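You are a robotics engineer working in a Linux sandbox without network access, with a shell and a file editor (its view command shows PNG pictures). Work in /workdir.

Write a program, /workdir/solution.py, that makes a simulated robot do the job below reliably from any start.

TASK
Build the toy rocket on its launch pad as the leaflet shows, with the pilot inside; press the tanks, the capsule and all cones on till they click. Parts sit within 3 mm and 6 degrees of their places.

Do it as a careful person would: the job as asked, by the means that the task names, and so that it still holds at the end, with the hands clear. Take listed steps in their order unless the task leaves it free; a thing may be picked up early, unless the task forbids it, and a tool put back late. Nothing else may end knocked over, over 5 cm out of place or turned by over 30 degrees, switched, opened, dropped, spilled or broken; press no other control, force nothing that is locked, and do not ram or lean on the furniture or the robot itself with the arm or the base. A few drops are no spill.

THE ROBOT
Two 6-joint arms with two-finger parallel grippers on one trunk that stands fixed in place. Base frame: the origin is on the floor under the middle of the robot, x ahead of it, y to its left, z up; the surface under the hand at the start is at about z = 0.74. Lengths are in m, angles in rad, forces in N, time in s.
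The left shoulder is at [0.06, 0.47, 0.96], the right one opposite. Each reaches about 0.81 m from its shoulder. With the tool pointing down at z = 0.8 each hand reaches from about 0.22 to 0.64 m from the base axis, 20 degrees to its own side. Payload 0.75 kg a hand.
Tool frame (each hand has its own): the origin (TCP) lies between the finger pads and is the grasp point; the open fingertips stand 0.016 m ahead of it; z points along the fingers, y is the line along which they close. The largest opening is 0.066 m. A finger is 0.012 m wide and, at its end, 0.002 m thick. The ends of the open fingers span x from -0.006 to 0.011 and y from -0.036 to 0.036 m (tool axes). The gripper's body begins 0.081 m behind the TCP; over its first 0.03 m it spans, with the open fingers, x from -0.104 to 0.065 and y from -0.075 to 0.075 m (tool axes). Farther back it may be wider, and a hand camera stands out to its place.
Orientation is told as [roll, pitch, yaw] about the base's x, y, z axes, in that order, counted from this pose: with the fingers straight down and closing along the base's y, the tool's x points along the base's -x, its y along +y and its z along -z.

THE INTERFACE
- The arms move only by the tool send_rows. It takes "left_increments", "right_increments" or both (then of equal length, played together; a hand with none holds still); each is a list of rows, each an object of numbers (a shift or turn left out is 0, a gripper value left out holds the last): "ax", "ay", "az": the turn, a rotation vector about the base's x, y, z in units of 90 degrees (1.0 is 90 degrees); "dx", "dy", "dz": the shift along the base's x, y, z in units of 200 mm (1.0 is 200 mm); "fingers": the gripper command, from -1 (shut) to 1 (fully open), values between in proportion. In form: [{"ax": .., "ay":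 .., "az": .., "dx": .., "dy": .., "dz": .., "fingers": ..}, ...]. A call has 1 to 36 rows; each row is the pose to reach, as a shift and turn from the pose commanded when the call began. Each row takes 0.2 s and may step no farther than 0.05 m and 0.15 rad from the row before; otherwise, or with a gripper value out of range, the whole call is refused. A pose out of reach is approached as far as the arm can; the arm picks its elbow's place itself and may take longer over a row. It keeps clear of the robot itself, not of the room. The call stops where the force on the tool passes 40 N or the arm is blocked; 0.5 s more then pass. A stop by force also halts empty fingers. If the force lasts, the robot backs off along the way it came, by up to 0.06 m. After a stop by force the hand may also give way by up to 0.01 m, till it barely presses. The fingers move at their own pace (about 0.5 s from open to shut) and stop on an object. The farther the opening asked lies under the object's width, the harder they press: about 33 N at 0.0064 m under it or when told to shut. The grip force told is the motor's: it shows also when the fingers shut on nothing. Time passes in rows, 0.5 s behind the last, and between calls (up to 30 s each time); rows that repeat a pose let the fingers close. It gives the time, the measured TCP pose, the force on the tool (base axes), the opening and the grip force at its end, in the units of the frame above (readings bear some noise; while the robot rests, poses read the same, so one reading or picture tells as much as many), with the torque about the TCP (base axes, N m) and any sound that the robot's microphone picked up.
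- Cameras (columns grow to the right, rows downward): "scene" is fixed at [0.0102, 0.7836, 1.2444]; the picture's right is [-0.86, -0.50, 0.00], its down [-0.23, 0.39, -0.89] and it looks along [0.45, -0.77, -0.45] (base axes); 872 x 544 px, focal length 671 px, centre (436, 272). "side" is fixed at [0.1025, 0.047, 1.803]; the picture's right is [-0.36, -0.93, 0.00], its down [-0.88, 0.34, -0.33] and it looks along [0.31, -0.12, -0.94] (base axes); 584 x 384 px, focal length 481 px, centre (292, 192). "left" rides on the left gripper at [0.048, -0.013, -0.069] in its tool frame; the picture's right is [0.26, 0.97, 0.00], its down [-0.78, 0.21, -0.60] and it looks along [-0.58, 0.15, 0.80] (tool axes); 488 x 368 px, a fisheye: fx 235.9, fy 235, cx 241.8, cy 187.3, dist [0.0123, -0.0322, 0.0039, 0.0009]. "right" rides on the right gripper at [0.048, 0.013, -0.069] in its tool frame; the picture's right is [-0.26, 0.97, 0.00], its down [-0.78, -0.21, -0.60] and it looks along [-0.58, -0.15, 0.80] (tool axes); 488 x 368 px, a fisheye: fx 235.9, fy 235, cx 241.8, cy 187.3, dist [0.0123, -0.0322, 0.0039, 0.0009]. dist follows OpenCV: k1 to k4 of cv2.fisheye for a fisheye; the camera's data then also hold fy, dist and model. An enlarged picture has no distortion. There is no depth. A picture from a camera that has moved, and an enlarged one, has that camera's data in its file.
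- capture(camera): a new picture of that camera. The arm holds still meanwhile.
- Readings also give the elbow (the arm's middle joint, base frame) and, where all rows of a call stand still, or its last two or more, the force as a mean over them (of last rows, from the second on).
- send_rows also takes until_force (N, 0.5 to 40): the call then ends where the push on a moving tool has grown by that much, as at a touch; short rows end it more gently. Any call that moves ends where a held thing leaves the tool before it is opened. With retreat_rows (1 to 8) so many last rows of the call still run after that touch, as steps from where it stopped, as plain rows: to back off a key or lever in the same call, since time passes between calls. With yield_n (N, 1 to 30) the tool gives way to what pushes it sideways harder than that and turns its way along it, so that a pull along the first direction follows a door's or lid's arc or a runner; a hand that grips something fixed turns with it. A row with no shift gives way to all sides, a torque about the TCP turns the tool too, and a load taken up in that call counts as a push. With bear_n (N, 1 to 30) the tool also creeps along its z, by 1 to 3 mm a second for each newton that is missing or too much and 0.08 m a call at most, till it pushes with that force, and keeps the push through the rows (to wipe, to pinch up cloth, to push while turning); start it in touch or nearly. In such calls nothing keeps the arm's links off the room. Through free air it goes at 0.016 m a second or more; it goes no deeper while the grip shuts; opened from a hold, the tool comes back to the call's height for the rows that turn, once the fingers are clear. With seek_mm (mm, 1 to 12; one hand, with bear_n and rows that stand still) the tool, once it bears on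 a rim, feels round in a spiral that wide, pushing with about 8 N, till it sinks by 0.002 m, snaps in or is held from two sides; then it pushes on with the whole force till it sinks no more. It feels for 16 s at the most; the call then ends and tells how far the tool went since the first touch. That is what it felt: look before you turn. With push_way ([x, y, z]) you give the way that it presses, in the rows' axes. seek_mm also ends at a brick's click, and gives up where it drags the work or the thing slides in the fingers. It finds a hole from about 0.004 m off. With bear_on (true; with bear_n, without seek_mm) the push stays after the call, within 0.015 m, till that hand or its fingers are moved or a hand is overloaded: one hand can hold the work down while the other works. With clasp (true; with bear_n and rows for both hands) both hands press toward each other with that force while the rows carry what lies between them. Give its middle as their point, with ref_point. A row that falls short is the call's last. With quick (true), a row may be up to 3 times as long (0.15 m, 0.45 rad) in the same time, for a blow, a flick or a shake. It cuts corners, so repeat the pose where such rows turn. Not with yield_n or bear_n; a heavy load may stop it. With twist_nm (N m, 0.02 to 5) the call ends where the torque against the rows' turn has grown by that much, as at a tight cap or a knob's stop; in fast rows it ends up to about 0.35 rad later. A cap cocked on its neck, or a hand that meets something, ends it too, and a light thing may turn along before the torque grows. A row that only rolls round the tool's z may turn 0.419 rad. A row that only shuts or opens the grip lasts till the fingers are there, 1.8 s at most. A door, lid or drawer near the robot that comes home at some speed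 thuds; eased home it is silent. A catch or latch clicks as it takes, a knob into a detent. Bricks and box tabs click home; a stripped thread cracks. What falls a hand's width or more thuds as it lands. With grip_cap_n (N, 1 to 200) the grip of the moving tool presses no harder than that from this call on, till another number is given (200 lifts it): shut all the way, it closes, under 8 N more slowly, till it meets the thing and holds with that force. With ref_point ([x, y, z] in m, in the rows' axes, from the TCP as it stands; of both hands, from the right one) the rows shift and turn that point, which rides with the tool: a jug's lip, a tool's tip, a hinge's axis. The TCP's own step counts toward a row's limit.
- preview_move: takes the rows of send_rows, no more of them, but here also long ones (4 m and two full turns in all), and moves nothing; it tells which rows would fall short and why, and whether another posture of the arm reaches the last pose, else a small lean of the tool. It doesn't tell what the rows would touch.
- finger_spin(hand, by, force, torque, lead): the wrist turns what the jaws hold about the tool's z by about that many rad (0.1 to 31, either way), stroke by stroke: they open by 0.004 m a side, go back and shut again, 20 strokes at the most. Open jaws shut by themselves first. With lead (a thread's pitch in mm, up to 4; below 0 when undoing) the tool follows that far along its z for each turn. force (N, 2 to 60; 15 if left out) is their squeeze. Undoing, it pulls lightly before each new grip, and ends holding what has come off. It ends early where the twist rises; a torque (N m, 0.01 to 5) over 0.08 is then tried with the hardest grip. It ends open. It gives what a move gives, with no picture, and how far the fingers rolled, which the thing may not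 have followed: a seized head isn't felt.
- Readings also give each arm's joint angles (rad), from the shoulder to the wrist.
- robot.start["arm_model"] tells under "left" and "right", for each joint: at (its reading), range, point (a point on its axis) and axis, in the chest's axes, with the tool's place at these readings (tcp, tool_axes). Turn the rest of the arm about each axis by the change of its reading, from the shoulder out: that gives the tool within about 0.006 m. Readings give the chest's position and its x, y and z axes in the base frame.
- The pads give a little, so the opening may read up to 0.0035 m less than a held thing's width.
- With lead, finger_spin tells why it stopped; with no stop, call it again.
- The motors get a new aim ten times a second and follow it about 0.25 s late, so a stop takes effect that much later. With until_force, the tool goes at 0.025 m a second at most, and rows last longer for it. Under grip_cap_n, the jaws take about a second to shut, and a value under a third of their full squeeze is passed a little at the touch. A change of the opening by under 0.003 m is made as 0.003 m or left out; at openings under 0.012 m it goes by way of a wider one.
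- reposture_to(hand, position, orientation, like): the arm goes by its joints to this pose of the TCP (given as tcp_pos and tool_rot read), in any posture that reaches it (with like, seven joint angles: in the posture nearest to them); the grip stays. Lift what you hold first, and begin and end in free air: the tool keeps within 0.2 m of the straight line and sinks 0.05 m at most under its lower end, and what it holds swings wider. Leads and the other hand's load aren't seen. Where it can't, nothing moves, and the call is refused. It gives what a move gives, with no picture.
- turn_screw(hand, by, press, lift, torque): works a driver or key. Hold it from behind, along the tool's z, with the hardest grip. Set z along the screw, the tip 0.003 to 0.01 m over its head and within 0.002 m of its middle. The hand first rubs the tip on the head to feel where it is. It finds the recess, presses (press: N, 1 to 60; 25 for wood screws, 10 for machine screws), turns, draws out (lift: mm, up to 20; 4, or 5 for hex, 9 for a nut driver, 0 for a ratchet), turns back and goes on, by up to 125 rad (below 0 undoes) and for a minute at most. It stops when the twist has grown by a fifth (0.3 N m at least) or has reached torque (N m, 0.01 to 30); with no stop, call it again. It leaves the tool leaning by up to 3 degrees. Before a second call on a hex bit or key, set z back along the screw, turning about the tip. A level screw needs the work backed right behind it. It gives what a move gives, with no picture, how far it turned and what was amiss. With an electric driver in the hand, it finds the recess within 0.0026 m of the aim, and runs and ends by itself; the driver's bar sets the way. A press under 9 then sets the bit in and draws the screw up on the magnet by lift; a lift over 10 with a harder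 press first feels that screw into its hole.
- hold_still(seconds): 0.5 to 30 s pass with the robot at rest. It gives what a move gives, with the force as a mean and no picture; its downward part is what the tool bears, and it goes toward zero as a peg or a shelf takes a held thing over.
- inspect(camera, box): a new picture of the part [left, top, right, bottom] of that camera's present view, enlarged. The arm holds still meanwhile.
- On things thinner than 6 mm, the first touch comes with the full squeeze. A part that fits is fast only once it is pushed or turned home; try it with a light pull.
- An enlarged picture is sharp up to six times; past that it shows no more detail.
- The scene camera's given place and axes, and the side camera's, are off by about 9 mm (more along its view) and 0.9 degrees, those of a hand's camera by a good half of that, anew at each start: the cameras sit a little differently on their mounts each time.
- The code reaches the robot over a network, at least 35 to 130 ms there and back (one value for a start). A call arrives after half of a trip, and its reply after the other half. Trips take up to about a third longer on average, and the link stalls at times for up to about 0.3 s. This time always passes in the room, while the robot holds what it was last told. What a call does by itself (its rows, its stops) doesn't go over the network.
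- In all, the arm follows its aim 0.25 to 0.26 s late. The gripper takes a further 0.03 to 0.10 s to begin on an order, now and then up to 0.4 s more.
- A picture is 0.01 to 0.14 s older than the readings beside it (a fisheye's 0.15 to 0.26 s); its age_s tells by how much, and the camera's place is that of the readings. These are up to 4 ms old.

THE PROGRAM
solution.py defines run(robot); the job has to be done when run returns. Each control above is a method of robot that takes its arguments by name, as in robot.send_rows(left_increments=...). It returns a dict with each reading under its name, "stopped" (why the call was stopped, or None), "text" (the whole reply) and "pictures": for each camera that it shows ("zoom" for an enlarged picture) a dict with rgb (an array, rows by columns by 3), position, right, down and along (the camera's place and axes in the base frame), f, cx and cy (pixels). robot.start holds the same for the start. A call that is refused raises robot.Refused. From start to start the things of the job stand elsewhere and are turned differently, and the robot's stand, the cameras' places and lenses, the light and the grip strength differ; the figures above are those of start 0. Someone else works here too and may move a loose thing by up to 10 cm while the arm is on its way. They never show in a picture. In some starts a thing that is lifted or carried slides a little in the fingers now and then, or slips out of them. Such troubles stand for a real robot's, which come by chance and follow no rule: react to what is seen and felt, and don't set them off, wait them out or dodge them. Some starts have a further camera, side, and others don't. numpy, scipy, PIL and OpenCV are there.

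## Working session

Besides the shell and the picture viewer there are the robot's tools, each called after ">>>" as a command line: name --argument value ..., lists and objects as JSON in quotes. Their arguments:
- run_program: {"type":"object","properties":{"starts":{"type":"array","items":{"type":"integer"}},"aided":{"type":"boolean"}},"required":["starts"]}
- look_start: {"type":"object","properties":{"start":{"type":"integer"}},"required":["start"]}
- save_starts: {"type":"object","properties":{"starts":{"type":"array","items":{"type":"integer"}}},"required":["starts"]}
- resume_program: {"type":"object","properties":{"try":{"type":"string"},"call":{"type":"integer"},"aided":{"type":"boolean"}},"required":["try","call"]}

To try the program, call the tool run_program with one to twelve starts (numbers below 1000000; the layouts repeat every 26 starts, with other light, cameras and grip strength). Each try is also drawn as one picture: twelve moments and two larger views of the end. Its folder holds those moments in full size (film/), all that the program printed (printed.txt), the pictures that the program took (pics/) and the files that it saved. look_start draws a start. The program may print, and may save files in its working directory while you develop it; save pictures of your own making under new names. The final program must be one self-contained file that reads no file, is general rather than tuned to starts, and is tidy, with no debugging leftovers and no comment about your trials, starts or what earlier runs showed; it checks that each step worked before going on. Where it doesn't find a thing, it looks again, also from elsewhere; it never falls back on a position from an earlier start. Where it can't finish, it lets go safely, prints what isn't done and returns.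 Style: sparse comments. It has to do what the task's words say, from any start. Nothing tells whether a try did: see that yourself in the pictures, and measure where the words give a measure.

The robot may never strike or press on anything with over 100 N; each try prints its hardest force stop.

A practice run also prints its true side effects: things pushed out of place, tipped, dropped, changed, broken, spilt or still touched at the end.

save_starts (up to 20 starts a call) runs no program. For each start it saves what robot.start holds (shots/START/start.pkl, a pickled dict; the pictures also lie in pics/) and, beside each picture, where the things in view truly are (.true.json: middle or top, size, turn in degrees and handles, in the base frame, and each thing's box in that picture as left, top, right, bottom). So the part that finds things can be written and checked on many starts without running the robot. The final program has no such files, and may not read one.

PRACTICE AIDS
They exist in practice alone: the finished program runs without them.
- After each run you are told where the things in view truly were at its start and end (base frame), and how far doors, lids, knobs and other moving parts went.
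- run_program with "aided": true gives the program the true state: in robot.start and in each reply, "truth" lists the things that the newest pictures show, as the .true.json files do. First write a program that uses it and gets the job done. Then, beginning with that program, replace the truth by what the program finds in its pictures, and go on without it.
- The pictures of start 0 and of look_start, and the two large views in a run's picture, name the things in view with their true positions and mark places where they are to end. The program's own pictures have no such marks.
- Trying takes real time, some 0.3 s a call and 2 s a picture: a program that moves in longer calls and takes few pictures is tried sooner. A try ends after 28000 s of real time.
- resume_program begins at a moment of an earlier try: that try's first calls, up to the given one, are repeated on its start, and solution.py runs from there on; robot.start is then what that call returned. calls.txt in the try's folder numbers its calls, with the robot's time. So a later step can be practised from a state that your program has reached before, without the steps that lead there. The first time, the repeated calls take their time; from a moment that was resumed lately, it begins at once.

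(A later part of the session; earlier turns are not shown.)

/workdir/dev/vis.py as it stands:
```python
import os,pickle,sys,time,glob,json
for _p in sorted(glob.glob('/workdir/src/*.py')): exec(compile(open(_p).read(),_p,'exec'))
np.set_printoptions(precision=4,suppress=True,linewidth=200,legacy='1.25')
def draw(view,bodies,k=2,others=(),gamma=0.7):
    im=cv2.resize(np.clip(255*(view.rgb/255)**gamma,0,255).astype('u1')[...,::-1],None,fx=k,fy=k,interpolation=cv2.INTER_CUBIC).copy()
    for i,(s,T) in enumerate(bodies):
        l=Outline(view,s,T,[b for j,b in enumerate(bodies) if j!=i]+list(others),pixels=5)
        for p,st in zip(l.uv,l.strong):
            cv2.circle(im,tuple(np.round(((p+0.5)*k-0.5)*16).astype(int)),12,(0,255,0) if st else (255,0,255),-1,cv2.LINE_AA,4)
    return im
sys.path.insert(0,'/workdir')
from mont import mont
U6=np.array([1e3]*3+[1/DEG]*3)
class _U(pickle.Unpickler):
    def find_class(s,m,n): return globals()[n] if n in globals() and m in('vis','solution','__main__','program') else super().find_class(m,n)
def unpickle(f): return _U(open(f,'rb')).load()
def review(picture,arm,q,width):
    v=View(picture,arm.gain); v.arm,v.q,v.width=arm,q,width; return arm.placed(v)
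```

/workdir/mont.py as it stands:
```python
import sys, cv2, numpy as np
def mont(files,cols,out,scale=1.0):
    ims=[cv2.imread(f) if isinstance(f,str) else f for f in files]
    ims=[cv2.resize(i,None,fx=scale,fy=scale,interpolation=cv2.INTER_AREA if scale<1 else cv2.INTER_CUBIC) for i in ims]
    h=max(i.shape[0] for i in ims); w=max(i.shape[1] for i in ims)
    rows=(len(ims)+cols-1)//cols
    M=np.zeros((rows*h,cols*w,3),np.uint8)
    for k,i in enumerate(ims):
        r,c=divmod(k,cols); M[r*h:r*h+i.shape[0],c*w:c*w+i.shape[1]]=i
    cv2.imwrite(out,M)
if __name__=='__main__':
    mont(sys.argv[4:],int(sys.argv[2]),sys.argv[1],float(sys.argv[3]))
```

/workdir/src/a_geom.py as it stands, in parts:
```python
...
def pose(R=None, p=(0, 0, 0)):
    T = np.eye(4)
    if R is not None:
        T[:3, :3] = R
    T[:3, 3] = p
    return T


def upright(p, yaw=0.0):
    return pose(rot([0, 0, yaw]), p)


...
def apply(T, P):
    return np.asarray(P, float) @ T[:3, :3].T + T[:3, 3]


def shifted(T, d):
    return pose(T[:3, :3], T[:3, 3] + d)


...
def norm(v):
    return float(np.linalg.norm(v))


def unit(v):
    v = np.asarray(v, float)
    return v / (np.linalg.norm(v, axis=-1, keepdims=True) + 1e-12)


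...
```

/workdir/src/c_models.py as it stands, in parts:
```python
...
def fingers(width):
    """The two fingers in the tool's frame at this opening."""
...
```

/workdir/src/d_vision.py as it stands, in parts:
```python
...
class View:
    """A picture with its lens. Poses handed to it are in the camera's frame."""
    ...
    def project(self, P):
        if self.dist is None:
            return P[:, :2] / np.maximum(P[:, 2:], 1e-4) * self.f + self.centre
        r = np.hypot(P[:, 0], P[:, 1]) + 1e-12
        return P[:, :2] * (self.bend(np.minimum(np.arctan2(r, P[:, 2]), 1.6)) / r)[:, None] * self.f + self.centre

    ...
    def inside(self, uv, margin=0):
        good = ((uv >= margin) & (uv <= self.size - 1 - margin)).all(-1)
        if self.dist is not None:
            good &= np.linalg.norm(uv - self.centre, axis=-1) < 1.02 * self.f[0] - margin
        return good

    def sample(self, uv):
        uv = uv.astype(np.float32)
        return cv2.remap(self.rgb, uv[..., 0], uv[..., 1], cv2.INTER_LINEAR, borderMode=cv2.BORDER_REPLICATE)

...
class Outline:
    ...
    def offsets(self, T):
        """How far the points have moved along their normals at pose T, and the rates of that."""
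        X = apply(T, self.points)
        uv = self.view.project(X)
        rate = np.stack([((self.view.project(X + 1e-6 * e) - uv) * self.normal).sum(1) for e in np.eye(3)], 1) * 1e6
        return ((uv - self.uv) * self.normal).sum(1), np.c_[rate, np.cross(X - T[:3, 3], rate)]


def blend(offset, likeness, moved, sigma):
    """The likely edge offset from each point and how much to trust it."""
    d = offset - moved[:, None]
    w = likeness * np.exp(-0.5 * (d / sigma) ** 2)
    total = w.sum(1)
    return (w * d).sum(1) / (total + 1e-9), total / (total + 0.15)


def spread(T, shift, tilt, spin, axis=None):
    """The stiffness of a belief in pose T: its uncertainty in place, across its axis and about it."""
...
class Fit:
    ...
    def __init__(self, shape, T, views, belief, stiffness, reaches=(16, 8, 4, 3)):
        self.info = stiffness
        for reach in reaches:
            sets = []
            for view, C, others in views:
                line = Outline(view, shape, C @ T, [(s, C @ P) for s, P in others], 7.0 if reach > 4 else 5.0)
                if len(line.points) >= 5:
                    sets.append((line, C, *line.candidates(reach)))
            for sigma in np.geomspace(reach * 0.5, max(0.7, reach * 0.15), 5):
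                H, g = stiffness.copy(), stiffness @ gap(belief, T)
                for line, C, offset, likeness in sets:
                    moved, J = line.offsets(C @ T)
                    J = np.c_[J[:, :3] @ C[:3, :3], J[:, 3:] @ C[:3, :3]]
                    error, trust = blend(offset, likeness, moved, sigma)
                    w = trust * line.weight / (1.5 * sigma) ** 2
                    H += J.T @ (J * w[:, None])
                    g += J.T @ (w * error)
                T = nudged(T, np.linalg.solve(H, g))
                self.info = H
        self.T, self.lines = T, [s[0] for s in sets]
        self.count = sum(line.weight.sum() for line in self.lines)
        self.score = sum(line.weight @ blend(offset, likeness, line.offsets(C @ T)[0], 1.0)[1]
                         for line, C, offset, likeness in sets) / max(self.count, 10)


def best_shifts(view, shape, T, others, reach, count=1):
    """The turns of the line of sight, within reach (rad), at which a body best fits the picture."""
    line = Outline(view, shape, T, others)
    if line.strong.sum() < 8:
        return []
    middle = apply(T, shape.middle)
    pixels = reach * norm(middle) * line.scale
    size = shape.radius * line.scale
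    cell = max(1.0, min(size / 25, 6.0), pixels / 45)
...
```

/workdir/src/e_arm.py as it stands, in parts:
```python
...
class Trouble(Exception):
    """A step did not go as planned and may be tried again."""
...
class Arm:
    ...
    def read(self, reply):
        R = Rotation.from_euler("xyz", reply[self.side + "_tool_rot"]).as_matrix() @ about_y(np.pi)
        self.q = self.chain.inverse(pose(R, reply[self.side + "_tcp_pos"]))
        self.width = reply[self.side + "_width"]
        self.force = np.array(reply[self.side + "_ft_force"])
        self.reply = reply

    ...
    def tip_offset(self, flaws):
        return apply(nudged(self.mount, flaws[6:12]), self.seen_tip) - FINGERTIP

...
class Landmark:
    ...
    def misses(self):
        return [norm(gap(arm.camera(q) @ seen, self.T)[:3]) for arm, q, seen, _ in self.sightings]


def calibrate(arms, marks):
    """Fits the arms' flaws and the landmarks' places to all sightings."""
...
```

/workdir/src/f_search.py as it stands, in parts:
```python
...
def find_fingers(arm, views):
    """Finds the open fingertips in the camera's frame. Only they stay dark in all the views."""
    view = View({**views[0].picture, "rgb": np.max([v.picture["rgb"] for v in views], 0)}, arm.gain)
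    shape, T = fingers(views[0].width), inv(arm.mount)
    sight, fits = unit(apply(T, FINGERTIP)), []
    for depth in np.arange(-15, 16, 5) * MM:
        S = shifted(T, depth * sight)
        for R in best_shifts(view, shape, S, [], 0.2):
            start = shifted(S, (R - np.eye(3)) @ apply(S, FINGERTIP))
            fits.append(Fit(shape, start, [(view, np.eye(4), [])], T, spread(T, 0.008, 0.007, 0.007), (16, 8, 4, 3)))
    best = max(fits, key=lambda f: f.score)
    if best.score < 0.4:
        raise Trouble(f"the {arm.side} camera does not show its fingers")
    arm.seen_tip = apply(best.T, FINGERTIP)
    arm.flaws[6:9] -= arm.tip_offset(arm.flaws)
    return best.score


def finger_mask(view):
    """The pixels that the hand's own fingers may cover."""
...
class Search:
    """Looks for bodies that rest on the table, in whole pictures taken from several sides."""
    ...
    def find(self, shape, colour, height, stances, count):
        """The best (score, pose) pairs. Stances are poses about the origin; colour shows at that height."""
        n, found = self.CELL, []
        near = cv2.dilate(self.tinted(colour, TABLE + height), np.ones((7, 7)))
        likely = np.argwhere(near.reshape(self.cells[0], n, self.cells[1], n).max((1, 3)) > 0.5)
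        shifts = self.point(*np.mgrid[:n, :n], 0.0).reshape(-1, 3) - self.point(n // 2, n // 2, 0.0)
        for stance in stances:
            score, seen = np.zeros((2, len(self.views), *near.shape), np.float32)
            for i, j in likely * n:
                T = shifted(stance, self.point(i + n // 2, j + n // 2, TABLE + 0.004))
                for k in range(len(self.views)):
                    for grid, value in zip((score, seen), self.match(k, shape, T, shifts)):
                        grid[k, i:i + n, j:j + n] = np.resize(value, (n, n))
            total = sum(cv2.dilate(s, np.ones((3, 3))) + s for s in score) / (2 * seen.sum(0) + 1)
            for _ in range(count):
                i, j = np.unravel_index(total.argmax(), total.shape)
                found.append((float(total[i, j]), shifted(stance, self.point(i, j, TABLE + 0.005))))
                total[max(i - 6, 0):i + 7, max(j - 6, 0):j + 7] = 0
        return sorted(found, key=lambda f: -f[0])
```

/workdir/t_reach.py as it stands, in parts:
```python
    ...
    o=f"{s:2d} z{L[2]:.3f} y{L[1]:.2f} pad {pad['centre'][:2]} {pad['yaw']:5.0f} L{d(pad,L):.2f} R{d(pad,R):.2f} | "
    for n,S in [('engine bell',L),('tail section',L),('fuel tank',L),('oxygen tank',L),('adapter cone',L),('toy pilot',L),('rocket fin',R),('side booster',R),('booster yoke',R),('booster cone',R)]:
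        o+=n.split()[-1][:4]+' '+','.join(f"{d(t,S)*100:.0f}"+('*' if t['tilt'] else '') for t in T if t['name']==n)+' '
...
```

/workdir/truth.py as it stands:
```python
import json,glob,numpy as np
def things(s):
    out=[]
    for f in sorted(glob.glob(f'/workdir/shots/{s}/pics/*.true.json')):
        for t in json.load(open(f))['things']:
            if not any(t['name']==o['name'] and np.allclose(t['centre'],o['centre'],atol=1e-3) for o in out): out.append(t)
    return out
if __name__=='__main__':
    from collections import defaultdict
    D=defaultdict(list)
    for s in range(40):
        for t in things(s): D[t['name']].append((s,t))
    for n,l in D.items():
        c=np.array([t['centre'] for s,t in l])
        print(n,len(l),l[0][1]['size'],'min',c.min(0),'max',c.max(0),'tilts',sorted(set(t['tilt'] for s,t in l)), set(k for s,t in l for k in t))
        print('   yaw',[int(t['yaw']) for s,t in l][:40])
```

View /workdir/start0/pics/000_scene.png

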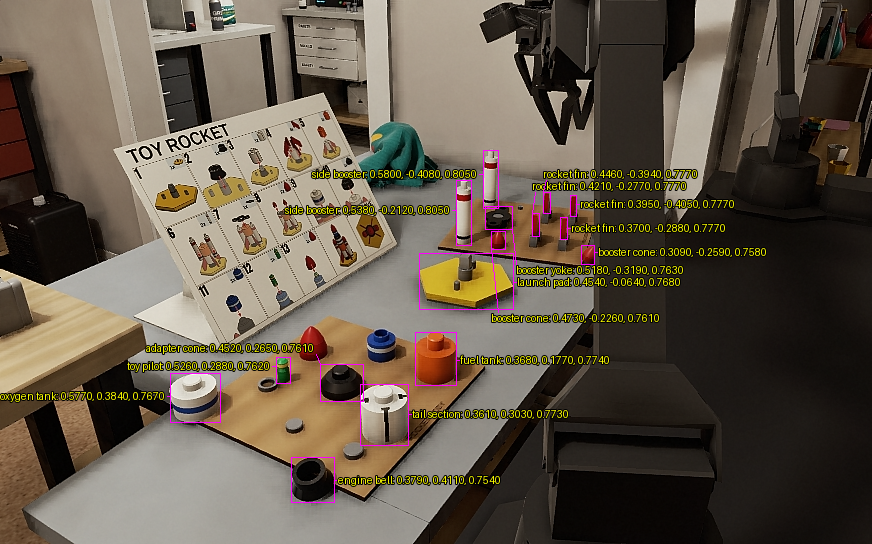

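```bash
cd /workdir; cat > dev/t_fing2.py <<'EOF'
from vis import *
ims=[]
for S in (5,3,19,14,30,12):
    arms,vs,mark=unpickle(f'/workdir/runs/012_start{S}/log.pkl')
    arm=arms[1]
    views=[review(*v) for v in vs[5:]]
    view=View({**views[0].picture,'rgb':np.max([v.picture['rgb'] for v in views],0)},arm.gain)
    shape,T=fingers(views[0].width),inv(arm.mount)
    sight=unit(apply(T,FINGERTIP)); fits=[]
    for depth in np.arange(-15,16,5)*MM:
        S_=shifted(T,depth*sight)
        for R in best_shifts(view,shape,S_,[],0.2):
            start=shifted(S_,(R-np.eye(3))@apply(S_,FINGERTIP))
            fits.append(Fit(shape,start,[(view,np.eye(4),[])],T,spread(T,0.008,0.007,0.007),(16,8,4,3)))
    print(S,[(round(f.score,2),(arm.mount[:3,:3]@gap(f.T,T)[:3]*1000).round(1).tolist()) for f in fits])
    best=max(fits,key=lambda f:f.score)
    ims.append(draw(view,[(shape,best.T)],k=1))
mont(ims,3,'/workdir/v/a.png')
EOF
cd dev && python t_fing2.py
```

```text
5 [(0.66, [5.7, -1.9, -12.0]), (0.58, [1.2, 0.9, 0.9]), (0.59, [1.2, 0.9, 1.1]), (0.59, [1.0, 0.8, 1.9]), (0.59, [1.0, 0.8, 1.9]), (0.57, [0.9, 0.7, 2.3]), (0.36, [-2.6, 3.0, 12.0])]
3 [(0.66, [7.5, -1.9, -10.6]), (0.45, [4.2, 0.2, -0.4]), (0.59, [3.4, 1.0, 2.1]), (0.58, [3.3, 1.0, 2.8]), (0.57, [3.1, 0.9, 3.6]), (0.57, [2.9, 0.9, 3.9]), (0.37, [0.3, 2.8, 11.7])]
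19 [(0.67, [-3.5, 0.8, -15.8]), (0.67, [-3.6, 0.8, -15.7]), (0.6, [-8.1, 3.8, -5.6]), (0.65, [-9.0, 4.0, -3.1]), (0.65, [-9.0, 4.0, -3.1]), (0.54, [-9.6, 3.5, -1.8]), (0.41, [-11.8, 0.6, 4.0])]
14 [(0.61, [1.1, -2.0, -10.2]), (0.61, [1.1, -2.0, -10.2]), (0.51, [-2.8, 0.4, -0.0]), (0.59, [-3.7, 0.7, 2.5]), (0.6, [-3.8, 0.6, 3.3]), (0.6, [-3.8, 0.6, 3.3]), (0.52, [-4.2, 0.6, 4.0])]
30 [(0.67, [5.9, 1.6, -3.6]), (0.67, [6.0, 1.6, -3.6]), (0.67, [5.9, 1.6, -3.6]), (0.63, [5.9, 1.6, -3.0]), (0.42, [3.8, -1.5, 3.6]), (0.38, [-0.0, -5.0, 11.2]), (0.37, [-1.3, -6.6, 15.0])]
12 [(0.57, [0.3, -0.2, -5.7]), (0.58, [0.2, -0.3, -5.6]), (0.48, [-1.0, -2.9, -2.3]), (0.6, [-1.7, -3.3, 0.3]), (0.59, [-1.8, -3.3, 0.9]), (0.59, [-1.9, -3.3, 1.1]), (0.4, [-5.0, -1.8, 9.0])]
```

View /workdir/v/a.png

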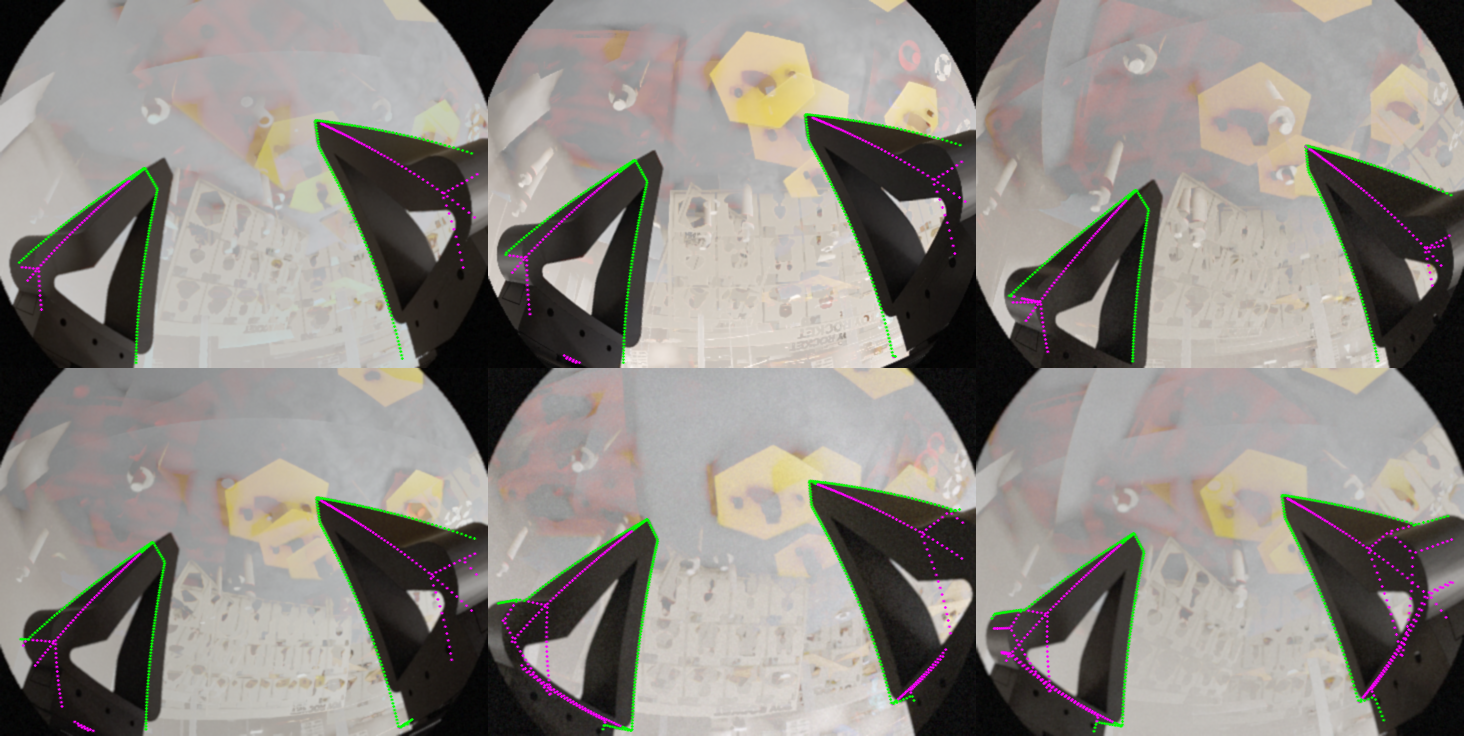

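```bash
cd /workdir; python - <<'EOF'
import re
p='src/d_vision.py'; s=open(p).read()
old=s[s.index("        self.T, self.lines = T, [s[0] for s in sets]"):s.index("def best_shifts")]
new='''        self.T = T
        self.points = np.vstack([np.zeros((0, 3))] + [s[0].points for s in sets])
        self.weight = np.concatenate([[]] + [s[0].weight for s in sets])
        self.trust = np.concatenate([[]] + [blend(offset, likeness, line.offsets(C @ T)[0], 1.0)[1]
                                            for line, C, offset, likeness in sets])
        self.count, self.score = self.weight.sum(), self.share(self.weight > 0)

    def share(self, chosen):
        """How well the chosen edge points are borne out by the pictures."""
        return float(self.weight[chosen] @ self.trust[chosen] / max(self.weight[chosen].sum(), 10))


'''
s=s.replace(old,new); open(p,'w').write(s)
p='src/f_search.py'; s=open(p).read()
s=s.replace('''    best = max(fits, key=lambda f: f.score)
    if best.score < 0.4:
        raise Trouble(f"the {arm.side} camera does not show its fingers")
    arm.seen_tip = apply(best.T, FINGERTIP)
    arm.flaws[6:9] -= arm.tip_offset(arm.flaws)
    return best.score
''','''
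    def both(f):
        return min(f.share((f.points[:, 2] > -0.02) & (side * f.points[:, 1] > 0) & (f.weight == 1)) for side in (-1, 1))

    best = max(fits, key=both)
    if both(best) < 0.4:
        raise Trouble(f"the {arm.side} camera does not show its fingers")
    arm.seen_tip = apply(best.T, FINGERTIP)
    arm.flaws[6:9] -= arm.tip_offset(arm.flaws)
    return best
''')
open(p,'w').write(s)
EOF
cat > dev/t_fing2.py <<'EOF'
from vis import *
ims=[]
for S in (5,3,19,14,30,12,24,11):
  arms,vs,mark=unpickle(f'/workdir/runs/012_start{S}/log.pkl')
  for k,arm in enumerate(arms):
    views=[review(*v) for v in vs[5*k:5*k+5]]
    t=time.time()
    best=find_fingers(arm,views); T=inv(arm.mount)
    print(S,arm.side,round(best.score,2),[round(best.share((best.points[:,2]>-0.02)&(s*best.points[:,1]>0)&(best.weight==1)),2) for s in(-1,1)],(arm.mount[:3,:3]@(arm.seen_tip-apply(T,FINGERTIP))*1000).round(1),round(time.time()-t,1))
    view=View({**views[0].picture,'rgb':np.max([v.picture['rgb'] for v in views],0)},arm.gain)
    if S in (5,19,14): ims.append(draw(view,[(fingers(views[0].width),best.T)],k=1))
mont(ims,3,'/workdir/v/a.png')
EOF
cd dev && python t_fing2.py
```

```text
5 left 0.64 [0.83, 0.85] [-1.6 -2.5 -5.1] 0.3
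5 right 0.59 [0.85, 0.82] [1.1 0.7 1.9] 0.3
3 left 0.65 [0.84, 0.85] [ 3.  -2.9 -3.8] 0.4
3 right 0.58 [0.85, 0.84] [3.4 1.  2.8] 0.6
19 left 0.6 [0.85, 0.83] [ 0.6  3.3 -1.1] 0.3
19 right 0.65 [0.84, 0.82] [-9.1  4.1 -3.1] 0.5
14 left 0.66 [0.84, 0.84] [ 0.2 -4.1 -6. ] 0.3
14 right 0.59 [0.85, 0.84] [-3.7  0.6  2.5] 0.5
30 left 0.63 [0.85, 0.83] [ 2.6  4.  -5.8] 0.4
30 right 0.67 [0.83, 0.82] [ 6.1  1.7 -3.6] 0.4
12 left 0.61 [0.84, 0.84] [-2.2  1.7  3.3] 0.4
12 right 0.6 [0.84, 0.84] [-1.8 -3.4  0.3] 0.3
24 left 0.62 [0.85, 0.84] [-1.2 -7.3 -1.9] 0.3
24 right 0.68 [0.85, 0.85] [ 7.1  1.4 -6.3] 0.3
11 left 0.63 [0.85, 0.84] [ 0.8 -0.6  0.6] 0.3
11 right 0.59 [0.85, 0.84] [-1.5 -2.   2.9] 0.3
```

View /workdir/v/a.png

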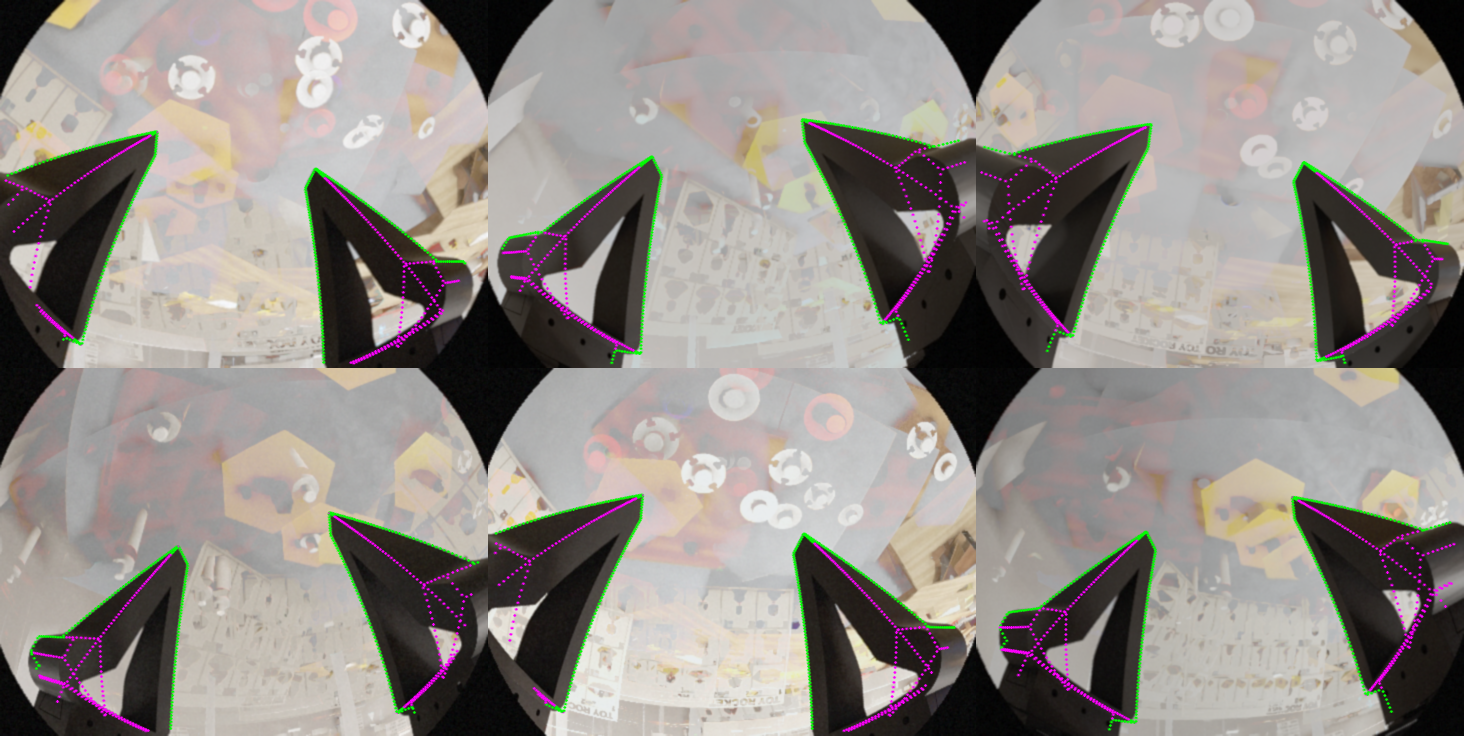

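```bash
cd /workdir; cat > dev/t_search.py <<'EOF'
from vis import *
from truth import things
NAMES={'bell':'engine bell','tail':'tail section','fin':'rocket fin','fuel':'fuel tank','booster':'side booster','yoke':'booster yoke','cone':'booster cone','oxygen':'oxygen tank','adapter':'adapter cone','capsule':'capsule','pilot':'toy pilot','nose':'nose'}
def yaws(n,period): return [upright((0,0,0),k*period/n) for k in range(n)]
I=[np.eye(4)]
K={'left':[('bell',BLACK,.01,I,1),('tail',WHITE,.04,yaws(3,np.pi/2),1),('fuel',ORANGE,.025,I,1),('oxygen',WHITE,.03,I,1),('adapter',BLACK,.015,I,1),('capsule',BLUE,.015,I,1),('pilot',GREEN,.015,I,1),('nose',RED,.02,I,1)],
'right':[('booster',RED,.095,I,2),('yoke',BLACK,.023,[shifted(T,.015*UP) for T in yaws(12,np.pi)],1),('cone',RED,.015,I,2),('fin',RED,.04,[T@upright((-.015,0,0.001)) for T in yaws(12,2*np.pi)],4)]}
for S in map(int,sys.argv[1:]):
  arms,vs,mark=unpickle(f'/workdir/runs/012_start{S}/log.pkl')
  for k,arm in enumerate(arms):
    arm.flaws[6:12]=0; find_fingers(arm,[review(*v) for v in vs[5*k:5*k+5]])
  calibrate(arms,[mark]); print(S,mark.T[:3,3],(np.array(mark.misses())*1e3).round(1))
  tr=things(S)
  for k,arm in enumerate(arms):
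    views=[review(*v) for v in vs[5*k:5*k+5]]
    p=mark.T[:2,3]; ys=sorted([p[1]+arm.sign*0.06,p[1]+arm.sign*0.54])
    t=time.time(); se=Search(views,(p[0]-.27,ys[0]),(p[0]+.2,ys[1]))
    for kind,col,h,st,n in K[arm.side]:
        t=time.time(); r=se.find(SHAPES[kind],col,h,st,n+2)
        c=[np.array(x['centre']) for x in tr if NAMES[kind] in x['name']]
        out=[];o=[]
        for sc,T in r:
            m=apply(T,SHAPES[kind].middle)
            if any(norm(m-x)<0.025 for x in o): continue
            o.append(m)
            out.append(f"{sc:.2f}:{min([norm((m-x)[:2]) for x in c] or [-.001])*1000:.0f}")
        print('  ',kind,out[:n+2],round(time.time()-t,1))
EOF
cd dev && python t_search.py 5 3 2>&1 | cut -c1-200
```

```text
5 [0.6159 0.0916 0.7395] [ 0.6  0.1  0.6  0.5  0.1 16.3]
   bell ['0.60:7', '0.48:162', '0.43:130'] 1.1
   tail ['1.02:333', '0.97:306'] 7.7
   fuel ['0.41:6', '0.24:70', '0.22:27'] 0.3
   oxygen ['0.66:250', '0.63:261'] 1.8
   adapter ['0.45:8', '0.41:259', '0.38:289'] 1.2
   capsule ['0.66:-1', '0.40:-1'] 0.2
   pilot ['0.36:4', '0.11:40'] 0.1
   nose ['0.64:-1', '0.37:-1', '0.18:-1'] 0.1
   booster ['1.35:16', '1.04:106', '1.00:160'] 0.6
   yoke ['0.48:201', '0.44:6', '0.43:218'] 18.7
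   cone ['0.61:5', '0.58:7', '0.46:139', '0.38:79'] 0.2
   fin ['1.06:91', '0.83:169', '0.57:199', '0.54:157', '0.54:5', '0.54:5'] 5.4
3 [ 0.3899 -0.0947  0.7387] [0.3 0.2 0.2 0.4 0.3 0.3 0.2 0.1]
   bell ['0.56:9', '0.54:117', '0.51:156'] 1.0
   tail ['0.76:308', '0.67:333', '0.57:4'] 6.7
   fuel ['0.56:4', '0.34:190'] 0.3
   oxygen ['0.50:228', '0.49:4', '0.37:299'] 1.7
   adapter ['0.50:5', '0.44:207', '0.44:175'] 1.1
   capsule ['0.51:-1'] 0.2
   pilot ['0.44:5', '0.30:31', '0.18:25'] 0.0
   nose ['0.70:-1', '0.26:-1'] 0.1
   booster ['1.35:34', '1.06:61', '1.04:49'] 0.6
   yoke ['0.63:168', '0.63:189', '0.58:4'] 18.2
   cone ['0.69:3', '0.68:5', '0.45:105', '0.39:146'] 0.2
   fin ['1.38:76', '0.92:79', '0.80:177', '0.71:155', '0.53:3', '0.53:35'] 5.2
```

```bash
cd /workdir; python - <<'EOF'
p='src/f_search.py'; s=open(p).read()
s=s.replace("""            total = sum(cv2.dilate(s, np.ones((3, 3))) + s for s in score) / (2 * seen.sum(0) + 1)
""","""            score, seen = (sum(cv2.dilate(g, np.ones((3, 3))) + g for g in grids) for grids in (score, seen))
            total = score / (seen + 1)
""")
open(p,'w').write(s)
EOF
cd dev; (python t_search.py 5 3 19 14 > /tmp/a.txt 2>&1 &  python t_search.py 30 12 24 11 > /tmp/b.txt 2>&1; wait); cat /tmp/a.txt /tmp/b.txt | tr -d "'" | cut -c1-110
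```

```text
5 [0.6159 0.0916 0.7395] [ 0.6  0.1  0.6  0.5  0.1 16.3]
   bell [0.60:7, 0.48:162, 0.43:130] 1.6
   tail [0.51:6, 0.37:363, 0.36:397] 7.7
   fuel [0.40:6, 0.22:27] 0.3
   oxygen [0.40:9, 0.39:138, 0.30:210] 2.0
   adapter [0.45:8, 0.41:259, 0.38:289] 1.1
   capsule [0.38:-1] 0.1
   pilot [0.36:4] 0.1
   nose [0.63:-1, 0.17:-1] 0.1
   booster [0.50:6, 0.46:5, 0.32:209] 0.6
   yoke [0.44:6, 0.31:290, 0.27:264] 17.6
   cone [0.59:8, 0.58:7, 0.33:79, 0.32:205] 0.3
   fin [0.53:5, 0.52:5, 0.52:2, 0.50:5, 0.42:82, 0.32:36] 5.3
3 [ 0.3899 -0.0947  0.7387] [0.3 0.2 0.2 0.4 0.3 0.3 0.2 0.1]
   bell [0.55:9, 0.51:156, 0.43:347] 1.5
   tail [0.57:4, 0.51:217, 0.36:363] 7.9
   fuel [0.56:4] 0.3
   oxygen [0.50:228, 0.48:4, 0.34:299] 1.8
   adapter [0.50:5, 0.44:205, 0.41:178] 1.5
   capsule [0.50:-1] 0.3
   pilot [0.43:5] 0.1
   nose [0.69:-1] 0.2
   booster [0.59:3, 0.48:3, 0.32:159, 0.32:83] 1.2
   yoke [0.57:4, 0.43:324, 0.42:312] 22.5
   cone [0.69:3, 0.66:5, 0.39:63, 0.35:105] 0.2
   fin [0.53:3, 0.51:2, 0.50:2, 0.44:2, 0.40:33, 0.36:57] 5.0
19 [ 0.5808 -0.0337  0.7386] [1.5 0.3 0.5 0.2 0.2 1.  5.7 0.3]
   bell [0.57:6, 0.46:164, 0.37:315] 1.0
   tail [0.52:6, 0.41:195, 0.35:404] 8.4
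   fuel [0.40:5, 0.20:31] 0.3
   oxygen [0.43:9, 0.43:183, 0.30:221] 1.9
   adapter [0.48:8, 0.39:263, 0.39:158] 1.0
   capsule [0.49:-1] 0.3
   pilot [0.50:9] 0.1
   nose [0.59:-1] 0.1
   booster [0.53:7, 0.50:7, 0.32:210, 0.30:190] 0.6
   yoke [0.58:4, 0.34:277, 0.34:309] 20.1
   cone [0.62:7, 0.50:4, 0.37:153, 0.33:127] 0.4
   fin [0.59:7, 0.56:7, 0.55:7, 0.55:5, 0.36:27, 0.35:30] 7.0
14 [ 0.5768 -0.0385  0.7398] [0.1 1.4 1.8 0.5 1.  0.1 0.2]
   bell [0.64:3, 0.53:186, 0.41:76] 1.1
   tail [0.48:2, 0.42:92, 0.37:41] 8.8
   fuel [0.44:1, 0.21:48] 0.3
   oxygen [0.46:2, 0.35:88, 0.27:47] 1.8
   adapter [0.56:3, 0.45:272, 0.42:174] 1.5
   capsule [0.44:-1, 0.19:-1] 0.1
   pilot [0.37:2] 0.0
   nose [0.62:-1] 0.2
   booster [0.53:4, 0.48:4, 0.31:160, 0.27:33] 0.5
   yoke [0.51:3, 0.34:349, 0.32:371] 26.4
   cone [0.64:6, 0.64:4, 0.37:92, 0.34:151] 0.2
   fin [0.53:5, 0.50:5, 0.44:4, 0.43:4, 0.35:62, 0.34:31] 3.8
30 [0.4865 0.0085 0.7392] [0.1 0.2 0.9 1.  0.2 0.9 0.  0.3]
   bell [0.56:12, 0.48:132, 0.40:303] 1.7
   tail [0.54:11, 0.42:153, 0.33:412] 8.0
   fuel [0.37:11] 0.3
   oxygen [0.45:13, 0.42:139, 0.34:262] 2.4
   adapter [0.52:12, 0.44:283] 1.2
   capsule [0.46:-1] 0.1
   pilot [0.36:11] 0.1
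   nose [0.62:-1] 0.1
   booster [0.51:8, 0.41:9, 0.30:159, 0.30:126] 0.6
   yoke [0.57:6, 0.28:315, 0.27:191] 25.0
   cone [0.59:8, 0.52:5, 0.44:61, 0.40:84] 0.2
   fin [0.58:7, 0.54:7, 0.53:6, 0.51:7, 0.35:67, 0.34:30] 5.2
12 [ 0.5842 -0.0029  0.7397] [0.5 0.2 0.4 1.9 0.8 0.2 0.3 1.  0.1]
   bell [0.52:3, 0.46:121, 0.41:310] 1.0
   tail [0.53:2, 0.48:228, 0.33:218] 7.6
   fuel [0.47:3, 0.21:32] 0.3
   oxygen [0.46:4, 0.37:228, 0.28:257] 2.0
   adapter [0.50:2, 0.42:268, 0.38:238] 1.4
   capsule [0.41:-1] 0.1
   pilot [0.46:3] 0.1
   nose [0.63:-1] 0.1
   booster [0.48:4, 0.45:3, 0.31:120, 0.30:156] 0.5
   yoke [0.48:2, 0.31:219, 0.29:233] 20.5
   cone [0.63:3, 0.52:5, 0.34:111, 0.34:63] 0.2
   fin [0.56:2, 0.54:1, 0.52:0, 0.50:3, 0.32:29, 0.31:92] 4.1
24 [ 0.6125 -0.0438  0.7386] [0.8 0.1 7.9 1.  0.3 0.3 7.8 3.9]
   bell [0.57:7, 0.47:164, 0.39:304] 0.9
   tail [0.50:7, 0.41:123, 0.38:361] 7.6
   fuel [0.51:4, 0.25:38] 0.3
   oxygen [0.45:8, 0.41:118] 2.2
   adapter [0.49:6, 0.40:277, 0.39:251] 1.3
   capsule [0.39:-1] 0.2
   pilot [0.42:5] 0.1
   nose [0.66:-1] 0.2
   booster [0.47:8, 0.44:8, 0.25:211] 0.4
   yoke [0.47:8, 0.22:361, 0.22:152] 19.5
   cone [0.64:9, 0.55:6, 0.35:96, 0.31:128] 0.2
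   fin [0.57:7, 0.53:8, 0.53:5, 0.53:9, 0.37:77, 0.35:38] 3.3
11 [ 0.3736 -0.0407  0.7396] [0.3 0.2 0.4 0.3 0.3 1.5 0.3]
   bell [0.64:8, 0.50:154, 0.40:88] 1.3
   tail [0.55:2, 0.38:181, 0.30:37] 6.8
   fuel [0.49:3, 0.21:39] 0.2
   oxygen [0.48:177, 0.43:2, 0.27:204] 1.8
   adapter [0.55:2, 0.43:156, 0.39:296] 1.2
   capsule [0.53:-1] 0.2
   pilot [0.39:5] 0.1
   nose [0.65:-1] 0.1
   booster [0.56:12, 0.51:10, 0.32:32] 0.6
   yoke [0.53:8, 0.39:316, 0.37:322] 20.6
   cone [0.59:11, 0.51:11, 0.49:50, 0.40:60] 0.3
   fin [0.58:12, 0.57:11, 0.54:12, 0.53:14, 0.48:44, 0.36:18] 4.8
```

```bash
cd /workdir; cat > dev/t_mos.py <<'EOF'
from vis import *
ims=[]
for S in (5,3,24,12):
  arms,vs,mark=unpickle(f'/workdir/runs/012_start{S}/log.pkl')
  for k,arm in enumerate(arms):
    arm.flaws[6:12]=0; find_fingers(arm,[review(*v) for v in vs[5*k:5*k+5]])
  calibrate(arms,[mark]); views=[review(*v) for v in vs]
  x,y=np.meshgrid(np.arange(.85,.1,-.0015),np.arange(.6,-.6,-.0015),indexing='ij')
  P=np.stack([x,y,x*0+.744],-1).reshape(-1,3); L=[]
  for v in views:
    uv=v.project(apply(v.C,P)).reshape(*x.shape,2); c=v.sample(uv); m=finger_mask(v)
    u_,v_=np.moveaxis(np.clip(np.round(uv),0,v.size-1).astype(int),-1,0)
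    far=np.linalg.norm(P-v.pose[:3,3],axis=1).reshape(x.shape)>0.48
    c[~v.inside(uv,3)|m[v_,u_]|far]=np.nan; L.append(c)
  im=np.nan_to_num(np.nanmedian(L,0)); ims.append(np.clip(im,0,255).astype('u1')[...,::-1])
mont(ims,2,'/workdir/v/a.png')
EOF
cd dev; python -W ignore t_mos.py
```

```text
(no output)
```

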